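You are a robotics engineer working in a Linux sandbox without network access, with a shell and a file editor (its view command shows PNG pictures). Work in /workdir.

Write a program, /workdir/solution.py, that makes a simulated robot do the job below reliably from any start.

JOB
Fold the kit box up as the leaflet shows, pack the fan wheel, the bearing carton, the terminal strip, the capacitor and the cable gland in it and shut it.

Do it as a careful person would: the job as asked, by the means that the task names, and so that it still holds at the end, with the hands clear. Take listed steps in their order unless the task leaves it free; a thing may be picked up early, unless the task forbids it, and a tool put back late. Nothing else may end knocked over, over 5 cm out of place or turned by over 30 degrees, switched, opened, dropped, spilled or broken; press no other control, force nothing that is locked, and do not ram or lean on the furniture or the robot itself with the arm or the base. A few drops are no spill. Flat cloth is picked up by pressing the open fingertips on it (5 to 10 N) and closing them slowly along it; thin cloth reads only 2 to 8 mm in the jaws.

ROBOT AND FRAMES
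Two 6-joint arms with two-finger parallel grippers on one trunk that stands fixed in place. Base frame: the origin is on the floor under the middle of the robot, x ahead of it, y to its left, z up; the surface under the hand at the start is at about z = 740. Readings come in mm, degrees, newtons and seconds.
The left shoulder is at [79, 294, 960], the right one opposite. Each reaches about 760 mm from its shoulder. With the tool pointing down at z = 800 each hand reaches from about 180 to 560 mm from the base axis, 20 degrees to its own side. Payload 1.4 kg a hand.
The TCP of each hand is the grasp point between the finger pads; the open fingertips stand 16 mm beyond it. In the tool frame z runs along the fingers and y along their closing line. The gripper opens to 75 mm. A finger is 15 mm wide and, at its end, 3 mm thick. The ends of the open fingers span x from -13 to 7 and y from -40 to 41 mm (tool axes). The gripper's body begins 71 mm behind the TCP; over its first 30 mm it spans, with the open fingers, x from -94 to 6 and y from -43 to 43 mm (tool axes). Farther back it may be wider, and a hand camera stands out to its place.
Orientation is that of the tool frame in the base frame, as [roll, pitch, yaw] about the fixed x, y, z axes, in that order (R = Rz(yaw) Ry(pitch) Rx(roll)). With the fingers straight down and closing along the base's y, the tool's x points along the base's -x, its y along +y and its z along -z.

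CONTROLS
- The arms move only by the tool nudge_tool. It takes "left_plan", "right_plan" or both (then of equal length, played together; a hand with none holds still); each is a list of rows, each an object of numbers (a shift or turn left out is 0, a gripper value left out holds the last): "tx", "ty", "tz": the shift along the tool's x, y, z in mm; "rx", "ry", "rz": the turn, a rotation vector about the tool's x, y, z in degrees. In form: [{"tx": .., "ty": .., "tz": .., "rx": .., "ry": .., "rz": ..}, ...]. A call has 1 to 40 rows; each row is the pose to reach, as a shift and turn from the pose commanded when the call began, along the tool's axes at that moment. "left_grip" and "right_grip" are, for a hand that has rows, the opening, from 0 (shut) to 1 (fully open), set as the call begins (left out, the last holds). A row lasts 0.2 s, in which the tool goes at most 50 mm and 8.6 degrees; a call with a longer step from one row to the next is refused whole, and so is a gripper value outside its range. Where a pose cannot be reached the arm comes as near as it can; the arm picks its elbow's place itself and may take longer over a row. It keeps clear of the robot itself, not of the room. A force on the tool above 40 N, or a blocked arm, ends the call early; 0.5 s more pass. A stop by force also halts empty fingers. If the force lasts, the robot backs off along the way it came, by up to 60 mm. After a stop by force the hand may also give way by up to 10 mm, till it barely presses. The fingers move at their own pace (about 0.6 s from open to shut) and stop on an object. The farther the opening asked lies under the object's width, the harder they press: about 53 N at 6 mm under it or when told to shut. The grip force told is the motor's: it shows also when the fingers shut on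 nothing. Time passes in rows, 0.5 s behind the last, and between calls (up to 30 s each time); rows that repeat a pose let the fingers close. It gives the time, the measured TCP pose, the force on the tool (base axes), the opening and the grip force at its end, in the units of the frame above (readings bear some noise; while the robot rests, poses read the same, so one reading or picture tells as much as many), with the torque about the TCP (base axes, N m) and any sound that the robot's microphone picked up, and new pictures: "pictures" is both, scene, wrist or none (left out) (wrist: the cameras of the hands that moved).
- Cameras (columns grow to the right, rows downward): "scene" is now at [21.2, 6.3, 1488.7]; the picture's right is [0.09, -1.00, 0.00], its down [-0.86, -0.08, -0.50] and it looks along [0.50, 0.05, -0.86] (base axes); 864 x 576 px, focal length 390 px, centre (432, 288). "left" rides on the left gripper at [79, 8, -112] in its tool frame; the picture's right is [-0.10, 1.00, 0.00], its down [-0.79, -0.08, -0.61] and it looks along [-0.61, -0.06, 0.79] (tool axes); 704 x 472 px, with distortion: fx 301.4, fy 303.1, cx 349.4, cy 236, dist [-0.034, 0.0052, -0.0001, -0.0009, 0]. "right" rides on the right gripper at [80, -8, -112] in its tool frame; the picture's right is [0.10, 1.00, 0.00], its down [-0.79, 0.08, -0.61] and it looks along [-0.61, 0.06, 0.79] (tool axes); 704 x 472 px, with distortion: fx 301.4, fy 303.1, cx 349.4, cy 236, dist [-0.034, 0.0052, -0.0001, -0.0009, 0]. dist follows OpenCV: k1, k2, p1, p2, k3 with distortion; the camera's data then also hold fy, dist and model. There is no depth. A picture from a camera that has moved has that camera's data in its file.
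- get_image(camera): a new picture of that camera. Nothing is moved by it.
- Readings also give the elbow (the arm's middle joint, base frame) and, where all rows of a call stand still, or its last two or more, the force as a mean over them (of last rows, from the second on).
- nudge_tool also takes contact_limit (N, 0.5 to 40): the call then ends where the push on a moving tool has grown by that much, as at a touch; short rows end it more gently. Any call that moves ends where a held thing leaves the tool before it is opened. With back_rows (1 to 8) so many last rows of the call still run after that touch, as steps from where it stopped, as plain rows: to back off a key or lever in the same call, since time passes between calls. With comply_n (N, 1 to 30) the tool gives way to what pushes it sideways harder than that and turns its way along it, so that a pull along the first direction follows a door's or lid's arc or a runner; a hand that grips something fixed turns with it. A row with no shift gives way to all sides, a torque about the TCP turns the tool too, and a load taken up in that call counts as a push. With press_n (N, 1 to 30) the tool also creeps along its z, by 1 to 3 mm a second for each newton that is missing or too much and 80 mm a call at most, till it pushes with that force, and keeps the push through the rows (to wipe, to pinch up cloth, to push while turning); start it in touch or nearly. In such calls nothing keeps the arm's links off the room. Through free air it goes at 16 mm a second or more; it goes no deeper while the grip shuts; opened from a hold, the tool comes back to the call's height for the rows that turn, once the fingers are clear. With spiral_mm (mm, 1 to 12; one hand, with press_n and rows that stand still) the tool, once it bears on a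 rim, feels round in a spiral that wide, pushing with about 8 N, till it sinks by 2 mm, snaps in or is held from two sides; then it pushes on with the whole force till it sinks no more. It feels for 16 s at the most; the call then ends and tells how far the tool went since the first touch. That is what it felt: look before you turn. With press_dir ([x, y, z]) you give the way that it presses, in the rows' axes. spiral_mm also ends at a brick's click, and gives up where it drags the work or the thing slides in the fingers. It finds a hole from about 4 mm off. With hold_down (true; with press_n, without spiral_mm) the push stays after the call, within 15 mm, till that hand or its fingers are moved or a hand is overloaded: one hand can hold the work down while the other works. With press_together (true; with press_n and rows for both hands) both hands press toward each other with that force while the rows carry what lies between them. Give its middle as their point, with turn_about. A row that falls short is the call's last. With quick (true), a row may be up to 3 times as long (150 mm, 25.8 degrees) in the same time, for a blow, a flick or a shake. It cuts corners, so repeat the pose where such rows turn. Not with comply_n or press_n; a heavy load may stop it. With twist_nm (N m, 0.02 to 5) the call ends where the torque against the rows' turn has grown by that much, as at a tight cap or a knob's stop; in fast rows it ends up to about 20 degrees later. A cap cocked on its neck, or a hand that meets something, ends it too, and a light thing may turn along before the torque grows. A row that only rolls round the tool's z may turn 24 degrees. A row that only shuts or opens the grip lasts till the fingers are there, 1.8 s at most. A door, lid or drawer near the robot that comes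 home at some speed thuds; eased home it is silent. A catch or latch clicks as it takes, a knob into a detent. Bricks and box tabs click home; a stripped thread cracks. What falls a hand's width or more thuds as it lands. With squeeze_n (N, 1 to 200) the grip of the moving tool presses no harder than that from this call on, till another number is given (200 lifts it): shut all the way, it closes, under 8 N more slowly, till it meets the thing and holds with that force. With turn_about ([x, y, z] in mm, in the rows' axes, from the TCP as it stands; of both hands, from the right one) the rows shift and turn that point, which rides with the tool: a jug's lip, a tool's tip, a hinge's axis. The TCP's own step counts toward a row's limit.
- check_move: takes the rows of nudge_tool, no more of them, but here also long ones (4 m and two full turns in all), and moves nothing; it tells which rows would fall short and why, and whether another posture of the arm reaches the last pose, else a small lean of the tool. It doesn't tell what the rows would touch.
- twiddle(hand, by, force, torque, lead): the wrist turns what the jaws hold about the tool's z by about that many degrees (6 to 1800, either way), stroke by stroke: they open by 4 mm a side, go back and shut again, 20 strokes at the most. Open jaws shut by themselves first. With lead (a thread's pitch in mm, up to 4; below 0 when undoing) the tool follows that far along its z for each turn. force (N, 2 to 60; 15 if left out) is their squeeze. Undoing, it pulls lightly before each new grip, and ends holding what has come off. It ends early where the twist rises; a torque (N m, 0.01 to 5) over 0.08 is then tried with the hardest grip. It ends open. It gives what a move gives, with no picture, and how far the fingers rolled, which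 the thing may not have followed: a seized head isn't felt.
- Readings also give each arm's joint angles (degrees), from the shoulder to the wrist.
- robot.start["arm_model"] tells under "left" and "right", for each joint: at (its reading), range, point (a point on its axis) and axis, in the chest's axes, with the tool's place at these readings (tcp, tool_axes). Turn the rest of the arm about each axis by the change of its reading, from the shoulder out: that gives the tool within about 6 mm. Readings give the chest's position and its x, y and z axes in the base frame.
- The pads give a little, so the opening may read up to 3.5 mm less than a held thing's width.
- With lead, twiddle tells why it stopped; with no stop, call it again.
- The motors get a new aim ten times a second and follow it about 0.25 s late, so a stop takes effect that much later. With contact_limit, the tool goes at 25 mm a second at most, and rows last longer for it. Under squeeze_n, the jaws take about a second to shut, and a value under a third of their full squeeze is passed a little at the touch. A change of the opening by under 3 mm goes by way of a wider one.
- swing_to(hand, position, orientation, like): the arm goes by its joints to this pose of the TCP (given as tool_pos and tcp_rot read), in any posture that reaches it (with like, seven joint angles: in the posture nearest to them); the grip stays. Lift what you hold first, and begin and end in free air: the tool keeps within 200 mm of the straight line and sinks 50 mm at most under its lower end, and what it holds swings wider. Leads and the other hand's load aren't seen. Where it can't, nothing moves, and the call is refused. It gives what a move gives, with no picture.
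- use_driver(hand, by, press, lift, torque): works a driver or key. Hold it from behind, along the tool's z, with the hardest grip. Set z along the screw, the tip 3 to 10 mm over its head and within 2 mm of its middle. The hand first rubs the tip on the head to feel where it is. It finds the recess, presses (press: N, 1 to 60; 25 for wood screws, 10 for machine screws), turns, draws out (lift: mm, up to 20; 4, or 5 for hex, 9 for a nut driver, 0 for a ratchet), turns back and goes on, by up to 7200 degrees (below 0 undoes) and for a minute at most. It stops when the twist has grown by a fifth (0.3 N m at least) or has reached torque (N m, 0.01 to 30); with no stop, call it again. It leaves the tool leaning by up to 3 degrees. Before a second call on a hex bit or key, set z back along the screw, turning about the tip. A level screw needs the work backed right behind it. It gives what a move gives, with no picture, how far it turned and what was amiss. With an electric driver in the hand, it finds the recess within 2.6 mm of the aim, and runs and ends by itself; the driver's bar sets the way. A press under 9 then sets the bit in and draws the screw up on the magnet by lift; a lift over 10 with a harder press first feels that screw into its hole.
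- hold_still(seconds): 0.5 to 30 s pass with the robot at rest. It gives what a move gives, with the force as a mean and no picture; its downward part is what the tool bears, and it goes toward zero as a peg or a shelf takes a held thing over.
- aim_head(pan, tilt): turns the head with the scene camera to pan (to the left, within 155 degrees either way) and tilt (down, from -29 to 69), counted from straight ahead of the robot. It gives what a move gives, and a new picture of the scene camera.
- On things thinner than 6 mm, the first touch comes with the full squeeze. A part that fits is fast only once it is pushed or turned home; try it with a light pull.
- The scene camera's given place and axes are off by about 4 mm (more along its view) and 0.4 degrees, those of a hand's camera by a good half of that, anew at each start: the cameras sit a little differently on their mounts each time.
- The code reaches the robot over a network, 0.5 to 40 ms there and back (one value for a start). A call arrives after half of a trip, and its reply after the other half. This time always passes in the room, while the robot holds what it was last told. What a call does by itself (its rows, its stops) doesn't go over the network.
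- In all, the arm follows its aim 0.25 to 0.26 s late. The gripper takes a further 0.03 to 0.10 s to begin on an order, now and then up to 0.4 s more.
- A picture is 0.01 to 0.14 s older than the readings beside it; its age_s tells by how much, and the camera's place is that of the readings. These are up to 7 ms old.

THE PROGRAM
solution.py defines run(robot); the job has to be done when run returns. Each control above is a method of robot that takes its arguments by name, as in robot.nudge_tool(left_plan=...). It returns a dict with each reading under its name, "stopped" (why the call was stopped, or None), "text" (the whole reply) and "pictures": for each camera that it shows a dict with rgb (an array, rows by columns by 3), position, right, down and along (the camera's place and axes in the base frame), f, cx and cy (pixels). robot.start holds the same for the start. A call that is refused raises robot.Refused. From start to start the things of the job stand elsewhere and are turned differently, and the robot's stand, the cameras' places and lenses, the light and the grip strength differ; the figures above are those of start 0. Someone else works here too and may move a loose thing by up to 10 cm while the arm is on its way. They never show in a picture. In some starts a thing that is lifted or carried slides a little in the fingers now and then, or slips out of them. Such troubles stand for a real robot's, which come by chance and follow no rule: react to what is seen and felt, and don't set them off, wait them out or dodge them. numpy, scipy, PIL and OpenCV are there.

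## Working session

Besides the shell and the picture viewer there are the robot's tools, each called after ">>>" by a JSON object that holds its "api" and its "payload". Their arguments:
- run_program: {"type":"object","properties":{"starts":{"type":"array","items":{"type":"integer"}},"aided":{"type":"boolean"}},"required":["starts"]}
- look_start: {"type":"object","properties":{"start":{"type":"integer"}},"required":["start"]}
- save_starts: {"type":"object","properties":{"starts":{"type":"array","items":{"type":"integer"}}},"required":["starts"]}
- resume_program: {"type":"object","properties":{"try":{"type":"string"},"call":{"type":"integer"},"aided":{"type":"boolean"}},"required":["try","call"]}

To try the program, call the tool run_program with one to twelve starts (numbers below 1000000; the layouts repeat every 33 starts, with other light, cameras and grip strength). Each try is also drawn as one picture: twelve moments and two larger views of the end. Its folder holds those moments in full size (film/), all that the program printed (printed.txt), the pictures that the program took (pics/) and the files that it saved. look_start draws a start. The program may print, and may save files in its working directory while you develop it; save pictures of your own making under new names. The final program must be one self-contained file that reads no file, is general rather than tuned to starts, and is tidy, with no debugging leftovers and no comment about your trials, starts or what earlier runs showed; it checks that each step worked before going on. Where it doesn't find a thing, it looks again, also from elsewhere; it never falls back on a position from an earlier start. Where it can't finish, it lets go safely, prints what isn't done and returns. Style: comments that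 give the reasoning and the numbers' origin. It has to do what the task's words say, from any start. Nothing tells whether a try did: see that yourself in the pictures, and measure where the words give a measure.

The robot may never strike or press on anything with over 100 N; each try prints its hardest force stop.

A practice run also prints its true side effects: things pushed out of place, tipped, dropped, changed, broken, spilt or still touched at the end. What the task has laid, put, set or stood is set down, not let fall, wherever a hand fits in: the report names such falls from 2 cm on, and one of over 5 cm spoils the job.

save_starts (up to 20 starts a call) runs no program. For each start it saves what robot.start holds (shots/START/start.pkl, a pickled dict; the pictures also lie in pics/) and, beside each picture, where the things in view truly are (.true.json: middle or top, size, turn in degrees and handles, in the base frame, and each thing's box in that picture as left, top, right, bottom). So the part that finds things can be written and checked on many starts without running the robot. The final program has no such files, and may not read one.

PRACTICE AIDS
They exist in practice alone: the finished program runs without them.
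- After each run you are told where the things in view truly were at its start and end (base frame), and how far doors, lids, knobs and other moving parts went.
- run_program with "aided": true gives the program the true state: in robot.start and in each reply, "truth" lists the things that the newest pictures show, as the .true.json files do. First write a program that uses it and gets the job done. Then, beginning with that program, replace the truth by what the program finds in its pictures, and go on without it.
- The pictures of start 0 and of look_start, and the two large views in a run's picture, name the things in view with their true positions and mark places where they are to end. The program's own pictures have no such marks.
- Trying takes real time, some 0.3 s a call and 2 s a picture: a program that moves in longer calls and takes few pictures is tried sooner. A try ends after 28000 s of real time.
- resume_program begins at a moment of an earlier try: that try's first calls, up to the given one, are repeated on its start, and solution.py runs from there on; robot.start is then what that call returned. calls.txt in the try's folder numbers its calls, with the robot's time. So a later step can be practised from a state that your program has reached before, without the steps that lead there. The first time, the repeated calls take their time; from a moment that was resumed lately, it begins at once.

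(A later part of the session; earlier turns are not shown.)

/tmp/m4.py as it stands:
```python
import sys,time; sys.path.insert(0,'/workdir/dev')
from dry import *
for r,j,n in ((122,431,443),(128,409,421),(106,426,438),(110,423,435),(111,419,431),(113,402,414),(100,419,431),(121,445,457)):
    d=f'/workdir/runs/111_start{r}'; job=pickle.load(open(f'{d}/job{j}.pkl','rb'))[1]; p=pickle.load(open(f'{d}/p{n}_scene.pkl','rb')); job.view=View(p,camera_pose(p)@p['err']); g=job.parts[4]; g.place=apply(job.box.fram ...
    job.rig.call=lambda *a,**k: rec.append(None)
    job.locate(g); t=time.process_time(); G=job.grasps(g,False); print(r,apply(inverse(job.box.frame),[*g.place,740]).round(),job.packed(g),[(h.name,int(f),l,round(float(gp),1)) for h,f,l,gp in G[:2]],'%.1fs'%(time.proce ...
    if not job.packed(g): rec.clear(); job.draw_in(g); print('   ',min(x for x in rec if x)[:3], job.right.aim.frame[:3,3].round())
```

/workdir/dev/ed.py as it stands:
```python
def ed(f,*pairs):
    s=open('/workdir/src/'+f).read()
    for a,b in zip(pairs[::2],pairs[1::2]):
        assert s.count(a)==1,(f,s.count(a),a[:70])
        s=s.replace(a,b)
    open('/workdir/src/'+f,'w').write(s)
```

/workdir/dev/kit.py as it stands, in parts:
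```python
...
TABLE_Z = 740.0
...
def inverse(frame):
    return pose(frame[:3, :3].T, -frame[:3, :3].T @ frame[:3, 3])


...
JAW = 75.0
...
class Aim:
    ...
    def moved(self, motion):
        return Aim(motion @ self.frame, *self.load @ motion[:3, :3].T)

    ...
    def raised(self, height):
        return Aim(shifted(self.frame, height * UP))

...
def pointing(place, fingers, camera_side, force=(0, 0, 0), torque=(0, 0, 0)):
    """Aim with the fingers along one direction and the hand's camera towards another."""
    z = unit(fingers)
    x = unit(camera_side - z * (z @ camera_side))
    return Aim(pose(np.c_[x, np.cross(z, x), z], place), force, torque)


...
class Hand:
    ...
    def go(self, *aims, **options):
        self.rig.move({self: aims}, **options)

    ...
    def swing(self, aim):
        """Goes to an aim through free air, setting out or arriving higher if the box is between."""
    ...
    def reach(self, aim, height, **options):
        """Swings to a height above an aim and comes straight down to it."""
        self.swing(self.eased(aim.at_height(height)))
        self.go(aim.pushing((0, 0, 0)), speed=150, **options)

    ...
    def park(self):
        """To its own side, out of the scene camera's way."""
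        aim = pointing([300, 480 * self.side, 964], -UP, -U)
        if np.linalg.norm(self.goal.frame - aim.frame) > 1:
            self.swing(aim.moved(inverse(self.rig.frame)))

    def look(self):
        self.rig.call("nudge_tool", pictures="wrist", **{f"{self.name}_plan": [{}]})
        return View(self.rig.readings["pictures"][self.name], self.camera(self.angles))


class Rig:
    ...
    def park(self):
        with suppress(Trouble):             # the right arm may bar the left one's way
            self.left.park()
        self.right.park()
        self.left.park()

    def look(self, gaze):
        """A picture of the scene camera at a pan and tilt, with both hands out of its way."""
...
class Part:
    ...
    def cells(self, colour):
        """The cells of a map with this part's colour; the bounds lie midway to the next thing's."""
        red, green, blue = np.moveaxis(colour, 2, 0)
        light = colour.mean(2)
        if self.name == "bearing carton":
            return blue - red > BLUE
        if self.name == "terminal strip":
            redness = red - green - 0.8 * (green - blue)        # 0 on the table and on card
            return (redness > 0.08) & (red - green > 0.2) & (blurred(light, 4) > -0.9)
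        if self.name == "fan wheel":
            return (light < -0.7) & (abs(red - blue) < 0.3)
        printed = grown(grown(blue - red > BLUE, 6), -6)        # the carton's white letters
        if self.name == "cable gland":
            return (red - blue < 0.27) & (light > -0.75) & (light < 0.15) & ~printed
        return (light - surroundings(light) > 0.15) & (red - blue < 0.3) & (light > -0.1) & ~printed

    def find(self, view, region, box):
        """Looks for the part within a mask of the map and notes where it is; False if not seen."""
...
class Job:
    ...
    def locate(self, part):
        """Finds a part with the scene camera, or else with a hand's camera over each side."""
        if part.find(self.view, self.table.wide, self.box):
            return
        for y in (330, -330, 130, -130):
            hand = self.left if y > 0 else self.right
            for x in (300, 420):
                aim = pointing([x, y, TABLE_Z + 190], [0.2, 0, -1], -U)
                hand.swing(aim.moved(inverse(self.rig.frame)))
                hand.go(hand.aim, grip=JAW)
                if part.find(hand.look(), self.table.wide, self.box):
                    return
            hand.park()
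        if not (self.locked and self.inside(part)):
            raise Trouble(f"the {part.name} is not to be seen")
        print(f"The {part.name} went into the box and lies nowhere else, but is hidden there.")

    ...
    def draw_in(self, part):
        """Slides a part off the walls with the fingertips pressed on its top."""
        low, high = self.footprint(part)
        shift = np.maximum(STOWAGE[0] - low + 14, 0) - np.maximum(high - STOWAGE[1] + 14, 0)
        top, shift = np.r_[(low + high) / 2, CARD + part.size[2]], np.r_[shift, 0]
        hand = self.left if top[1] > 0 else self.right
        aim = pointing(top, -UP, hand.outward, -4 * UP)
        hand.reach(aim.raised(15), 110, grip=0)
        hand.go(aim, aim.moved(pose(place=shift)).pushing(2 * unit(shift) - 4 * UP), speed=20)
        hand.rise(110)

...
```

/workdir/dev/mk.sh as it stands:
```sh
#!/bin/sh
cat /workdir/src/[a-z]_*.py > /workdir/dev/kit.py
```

```bash
cd /workdir; grep -c "passed its limit" runs/09*/log.txt runs/1*/log.txt runs/1*/printed.txt | grep -v ":0"; for r in 112_start113; do awk '/^== [0-9]+ roll the front/{f=1} /bend the back/{f=0} f' runs/$r/log.txt | sed 's/STOP stopped.*/STOP/; s/ rot\[[^]]*\]//' | grep -B2 STOP| cut -c1-150; done; for s in 128 104 110 111; do echo "-- $s"; awk '/^== [0-9]+ pack the fan/{f=1} f' runs/112_start$s/log.txt | grep -E "PART (fan|cable)" | sed 's/array//; s/  */ /g; s/PART //; s/yaw0//' | uniq | awk '{printf "%s |", $0} END {print ""}' | sed 's/cable gland/G/g; s/fan wheel/F/g; s/ true / T/g' | cut -c1-1000; done;  awk '/^== [0-9]+ pack the cable/{f=1} /check the packing/{f=0} f' runs/112_start110/log.txt | grep draw_in | grep -v swing| sed 's/ rot\[[^]]*\]//' | head -8
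```

```text
runs/090_start25/log.txt:1
runs/091_start22/log.txt:1
runs/091_start31/log.txt:1
runs/097_start32/log.txt:1
runs/102_start5/log.txt:1
runs/104_start61/log.txt:1
runs/112_start110/log.txt:1
runs/112_start113/log.txt:1
runs/102_start5/printed.txt:1
runs/103_start39/printed.txt:1
runs/103_start48/printed.txt:1
runs/104_start61/printed.txt:1
runs/112_start110/printed.txt:1
runs/112_start113/printed.txt:1
246 hold_ roll_front:1463
247 nudge roll_front:1466 |l aim[-62 0 11] got[-63.3 1.4 11. ] F[0 -1 -3] jaw8.9
248 nudge roll_front:1467 |l aim[-62 0 6] got[-64.3 0.1 3.9] F[-1 1 -1] jaw9.0 heard: click, click STOP
-- 128
 F [ 107 -409]  T(([ 113, -414, 9]), -55.0) | F [ 26 -97]  T(([ 8, -80, 28]), -13.0) | F [ 9 -96]  T(([ -5, -79, 28]), -9.0) | F [-15 -92]  T(([-30, -77, 28]), -1.0) | F [-24 -46]  T(([-28, -75, 28]), 170.0) | F [ 7 -78]  T(([ -3, -82, 28]), -99.0) | F [ 15 -60]  T(([ -3, -53, 28]), -99.0) | G [ 181 -318]  T(([ 184, -321, 11]), -53.0) | G [ 28 -92]  T(([ 29, -97, 14]), 28.0) | G [ 32 -75]  T(([ 33, -81, 14]), 28.0) | F [ 9 -49]  T(([ -3, -53, 28]), -99.0) | G [ 32 -75]  T(([ 33, -81, 14]), 28.0) |
-- 104
 F [ 147 -339]  T(([ 151, -343, 9]), 28.0) | F [-82 -75]  T(([ 4, -100, 28]), 180.0) | F [ 30 -120]  T(([ 18, -99, 28]), -179.0) | F [ 33 -114]  T(([ 18, -99, 28]), -179.0) | F [ 28 -101]  T(([ 18, -99, 28]), -179.0) | F [ -18 -105]  T(([-31, -98, 28]), -1.0) | G [ -7 -435]  T(([ -4, -439, 11]), 157.0) | G [ 47 -113]  T(([ 26, -116, 58]), -113.0) | G [ 47 -110]  T(([ 24, -116, 58]), -113.0) | G [ 28 -127]  T(([ 27, -132, 11]), -94.0) | G [ 33 -127]  T(([ 33, -131, 11]), -104.0) | G [ 31 -170]  T(([ 32, -174, 11]), -103.0) | G [ 37 -12]  T(([ 34, -18, 14]), -165.0) | F [ 4 -102]  T(([ -5, -105, 28]), -179.0) | F [ 1 -100]  T(([-11, -83, 28]), 180.0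) | F [ 4 -74]  T(([ -8, -61, 28]), 180.0) | G [ 37 -12]  T(([ 35, -18, 14]), -165.0) |
-- 110
 F [ 63 -500]  T(([ 60, -502, 9]), -90.0) | F [ -9 -61]  T(([-13, -63, 12]), 34.0) | G [ 152 -337]  T(([ 146, -338, 11]), 80.0) | G [ 51 -98]  T(([ 42, -99, 16]), 0.0) | G [ 44 -98]  T(([ 35, -99, 16]), 175.0) | G [ 50 -99]  T(([ 41, -100, 17]), 3.0) | G [ 40 -99]  T(([ 31, -99, 17]), 175.0) | G [ 38 -100]  T(([ 28, -100, 17]), 177.0) | G [ 37 -100]  T(([ 26, -101, 17]), -179.0) | G [ 38 -100]  T(([ 28, -101, 16]), -179.0) | F [-11 -57]  T(([-15, -59, 12]), 37.0) | G [ 38 -100]  T(([ 28, -101, 16]), -179.0) | G [ 39 -100]  T(([ 29, -101, 17]), -179.0) | G [ 39 -100]  T(([ 29, -100, 17]), -179.0) | G [ 40 -101]  T(([ 30, -100, 17]), -179.0) | G [ 40 -100]  T(([ 30, -100, 16]), -179.0) | G [ 39 -99]  T(([ 29, -100, 16]), -179.0) | G [ 39 -99]  T(([ 29, -101, 16]), -179.0) |
-- 111
 F [ 141 -342]  T(([ 134, -347, 9]), 165.0) | F [ -8 -65]  T(([-15, -68, 12]), -104.0) | G [ 44 -294]  T(([ 34, -298, 11]), -107.0) | G [ 41 -91]  T(([ 29, -94, 17]), 14.0) | G [ 50 -90]  T(([ 38, -93, 16]), 16.0) | G [ 46 -92]  T(([ 34, -95, 16]), 11.0) | G [ 42 -97]  T(([ 30, -99, 17]), 14.0) | G [ 43 -98]  T(([ 31, -100, 17]), 10.0) | G [ 41 -99]  T(([ 30, -101, 17]), 7.0) | G [ 44 -98]  T(([ 33, -101, 17]), 4.0) | F [ -9 -64]  T(([-16, -68, 12]), -104.0) | G [ 44 -98]  T(([ 33, -101, 17]), 4.0) | G [ 44 -99]  T(([ 32, -102, 17]), 0.0) | G [ 42 -99]  T(([ 31, -102, 17]), 0.0) | G [ 42 -99]  T(([ 31, -102, 16]), -1.0) | G [ 42 -99]  T(([ 31, -102, 17]), 1.0) | G [ 42 -99]  T(([ 31, -103, 17]), 0.0) | G [ 29 -97]  T(([ 17, -100, 17]), -6.0) | G [ 28 -98]  T(([ 17, -101, 16]), -6.0) |
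422 nudge draw_in:2089 |r aim[51 -98 41] got[52.2 -98.6 42.9] F[-1 0 0] jaw0.0
423 nudge draw_in:2090 |r aim[36 -75 26] got[26.8 -68.7 18.1] F[0 1 -1] jaw0.0
424 nudge draw_in:2091 |r aim[36 -75 26] got[34.4 -74.6 23.2] F[1 0 0] jaw0.0
425 nudge draw_in:2091 |r aim[36 -75 110] got[33.3 -74. 107.8] F[0 0 2] jaw0.0
429 nudge draw_in:2089 |r aim[44 -98 41] got[44.8 -98.6 43.3] F[0 -1 -1] jaw0.0
430 nudge draw_in:2090 |r aim[36 -75 26] got[26.8 -69.9 15.5] F[0 0 1] jaw0.0
431 nudge draw_in:2091 |r aim[36 -75 26] got[34.2 -74.5 23.8] F[-1 -1 1] jaw0.0
432 nudge draw_in:2091 |r aim[36 -75 110] got[34.5 -74.8 108.2] F[1 0 0] jaw0.0
```

```bash
cd /workdir; grep -h "passed its limit" runs/090_start25/log.txt runs/091_start{22,31}/log.txt runs/097_start32/log.txt runs/102_start5/log.txt runs/104_start61/log.txt | cut -c1-120; grep -h "passed its limit" runs/103*/printed.txt | cut -c1-70;  awk '/^== [0-9]+ pack the fan/{f=1} /pack the bear/{f=0} f' runs/112_start104/log.txt | sed 's/ rot\[[^]]*\]//; s/fw=.*ag/ag/' | awk '{n=$1+0; if (n>0 && p>0 && n!=p+1) print "   ...gap", p, n; if (n>0) p=n; print}' | grep -B3 -A1 -E "gap" | cut -c1-130 | head -40;  awk '/^== [0-9]+ pack the fan/{f=1} /pack the bear/{f=0} f' runs/112_start104/log.txt | grep OBS | cut -c1-22 | tr '\n' ' '
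```

```text
243 nudge roll_front:1414 |l aim[-62 0 6] got[-65.7 -0.2 3.6] rot[0 0 0] F[0 0 0] jaw9.4 heard: click, click STOP stoppe
133 nudge slide_box:1234 |l aim[-1 4 3] got[-34. 0.6 6.8] rot[-3 -2 -1] F[1 2 0] jaw0.0 |r aim[154 -133 3] got[147.6 -67
139 hold_ start_side:1267 STOP stopped (right hand): the force on the tool passed its limit at 40 N (the readings are fr
417 nudge press_home:1622 |l aim[-45 0 53] got[-29. -1.4 46.9] rot[-1 -7 0] F[0 0 -1] jaw49.7 x=381 y=-22 h=-89 wt=77.9 
197 nudge slide_box:1233 |l aim[18 67 3] got[19.4 69.8 6.2] rot[0 -4 0] F[0 1 -2] jaw0.1 |r aim[-66 -182 3] got[-41. -18
236 nudge roll_front:1448 |l aim[-62 0 6] got[-68.6 1.4 4.4] rot[0 1 0] F[0 0 0] jaw34.7 STOP stopped in row 1 (left han
rolling the front wall: stopped in row 1 (left hand): the force on the
folding the left side: stopped (right hand): the force on the tool pas
399 nudge locate:1932 |l aim[-18 125 190] got[-16.2 123.9 189.5] F[-1 0 0] jaw75.2
400 nudge locate:1933 |l aim[-18 125 190] got[-16.2 123.8 189.4] F[-1 1 -2] jaw75.2
  PART fan wheel [  30 -120] yaw0 true (array([ 18, -99,  28]), -179.0)
   ...gap 400 402
402 swing let_go:1826
--
439 nudge locate:1932 |l aim[-42 61 190] got[-41.2 60.1 189.4] F[0 1 0] jaw75.3
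440 nudge locate:1933 |l aim[-42 61 190] got[-41.2 60.1 189.4] F[-1 0 0] jaw75.3
  PART fan wheel [  33 -114] yaw0 true (array([ 18, -99,  28]), -179.0)
   ...gap 440 442
442 swing let_go:1826
--
486 nudge locate:1932 |l aim[-39 -8 190] got[-38.9 -9.1 189.2] F[0 0 0] jaw75.2
487 nudge locate:1933 |l aim[-39 -8 190] got[-38.9 -9.1 189.2] F[0 0 0] jaw75.2
  PART fan wheel [ -18 -105] yaw0 true (array([-31, -98,  28]), -1.0)
   ...gap 487 489
489 swing let_go:1826
--
510 nudge locate:1932 |l aim[-39 -8 190] got[-39. -8.9 189.6] F[0 0 0] jaw75.2
511 nudge locate:1933 |l aim[-39 -8 190] got[-39. -8.9 189.6] F[0 1 -1] jaw75.2
  PART fan wheel [ -18 -105] yaw0 true (array([-31, -98,  28]), -1.0)
   ...gap 511 513
513 swing let_go:1826
  OBS (336,5,-1) fw=90   OBS (316,5,-1) fw=90   OBS (316,5,-1) fw=90   OBS (342,69,-0) fw=9   OBS (342,69,-0) fw=9   OBS (342,69,-0) fw=9   OBS (342,69,-0) fw=9   OBS (343,139,-0) fw=   OBS (343,139,-0) fw=   OBS (342,139,-0) fw=   OBS (340,137,-1) fw=   OBS (340,137,-1) fw=   OBS (340,137,-1) fw= 
```

```bash
cd /workdir; cat > /tmp/e.py <<'E'
import sys; sys.path.insert(0,'dev')
from ed import ed
ed('j_job.py','''        for y in (330, -330, 130, -130):
            hand = self.left if y > 0 else self.right
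            for x in (300, 420):
                aim = pointing([x, y, TABLE_Z + 190], [0.2, 0, -1], -U)
                hand.swing(aim.moved(inverse(self.rig.frame)))
                hand.go(hand.aim, grip=JAW)
                if part.find(hand.look(), self.table.wide, self.box):
                    return
            hand.park()
''','''        for y, x in product((330, -330, 130, -130), (300, 420)):
            hand = self.left if y > 0 else self.right
            aim = pointing([x, y, TABLE_Z + 190], [0.2, 0, -1], -U)
            hand.swing(aim.moved(inverse(self.rig.frame)))
            hand.go(hand.aim, grip=JAW)
            view = hand.look()
            hand.park()
            if part.find(view, self.table.wide, self.box):
                return
''','''        hand.reach(aim.raised(15), 110, grip=0)
''','''        hand.reach(aim.raised(15), 110, grip=20)        # astride a round part, so it cannot roll
''')
E
python /tmp/e.py; sh dev/mk.sh; python dev/lint.py; OMP_NUM_THREADS=1 python /tmp/m4.py | head -4; cp dev/kit.py solution.py; cp -r src src_113; python -c "import solution"
```

```text
attrs never read set()
122 [ 53. -76.   0.] False [('right', 150, 28, -2.7), ('right', 300, -15, -3.3)] 0.5s
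    (np.float64(14.63590563550541), 'r', 3) [ 36. -75. 110.]
128 [ 50. -94.   0.] False [('right', 270, 0, -6.9), ('right', 240, 0, -7.2)] 0.5s
    (np.float64(18.166345667711482), 'r', 3) [ 36. -75. 110.]
```

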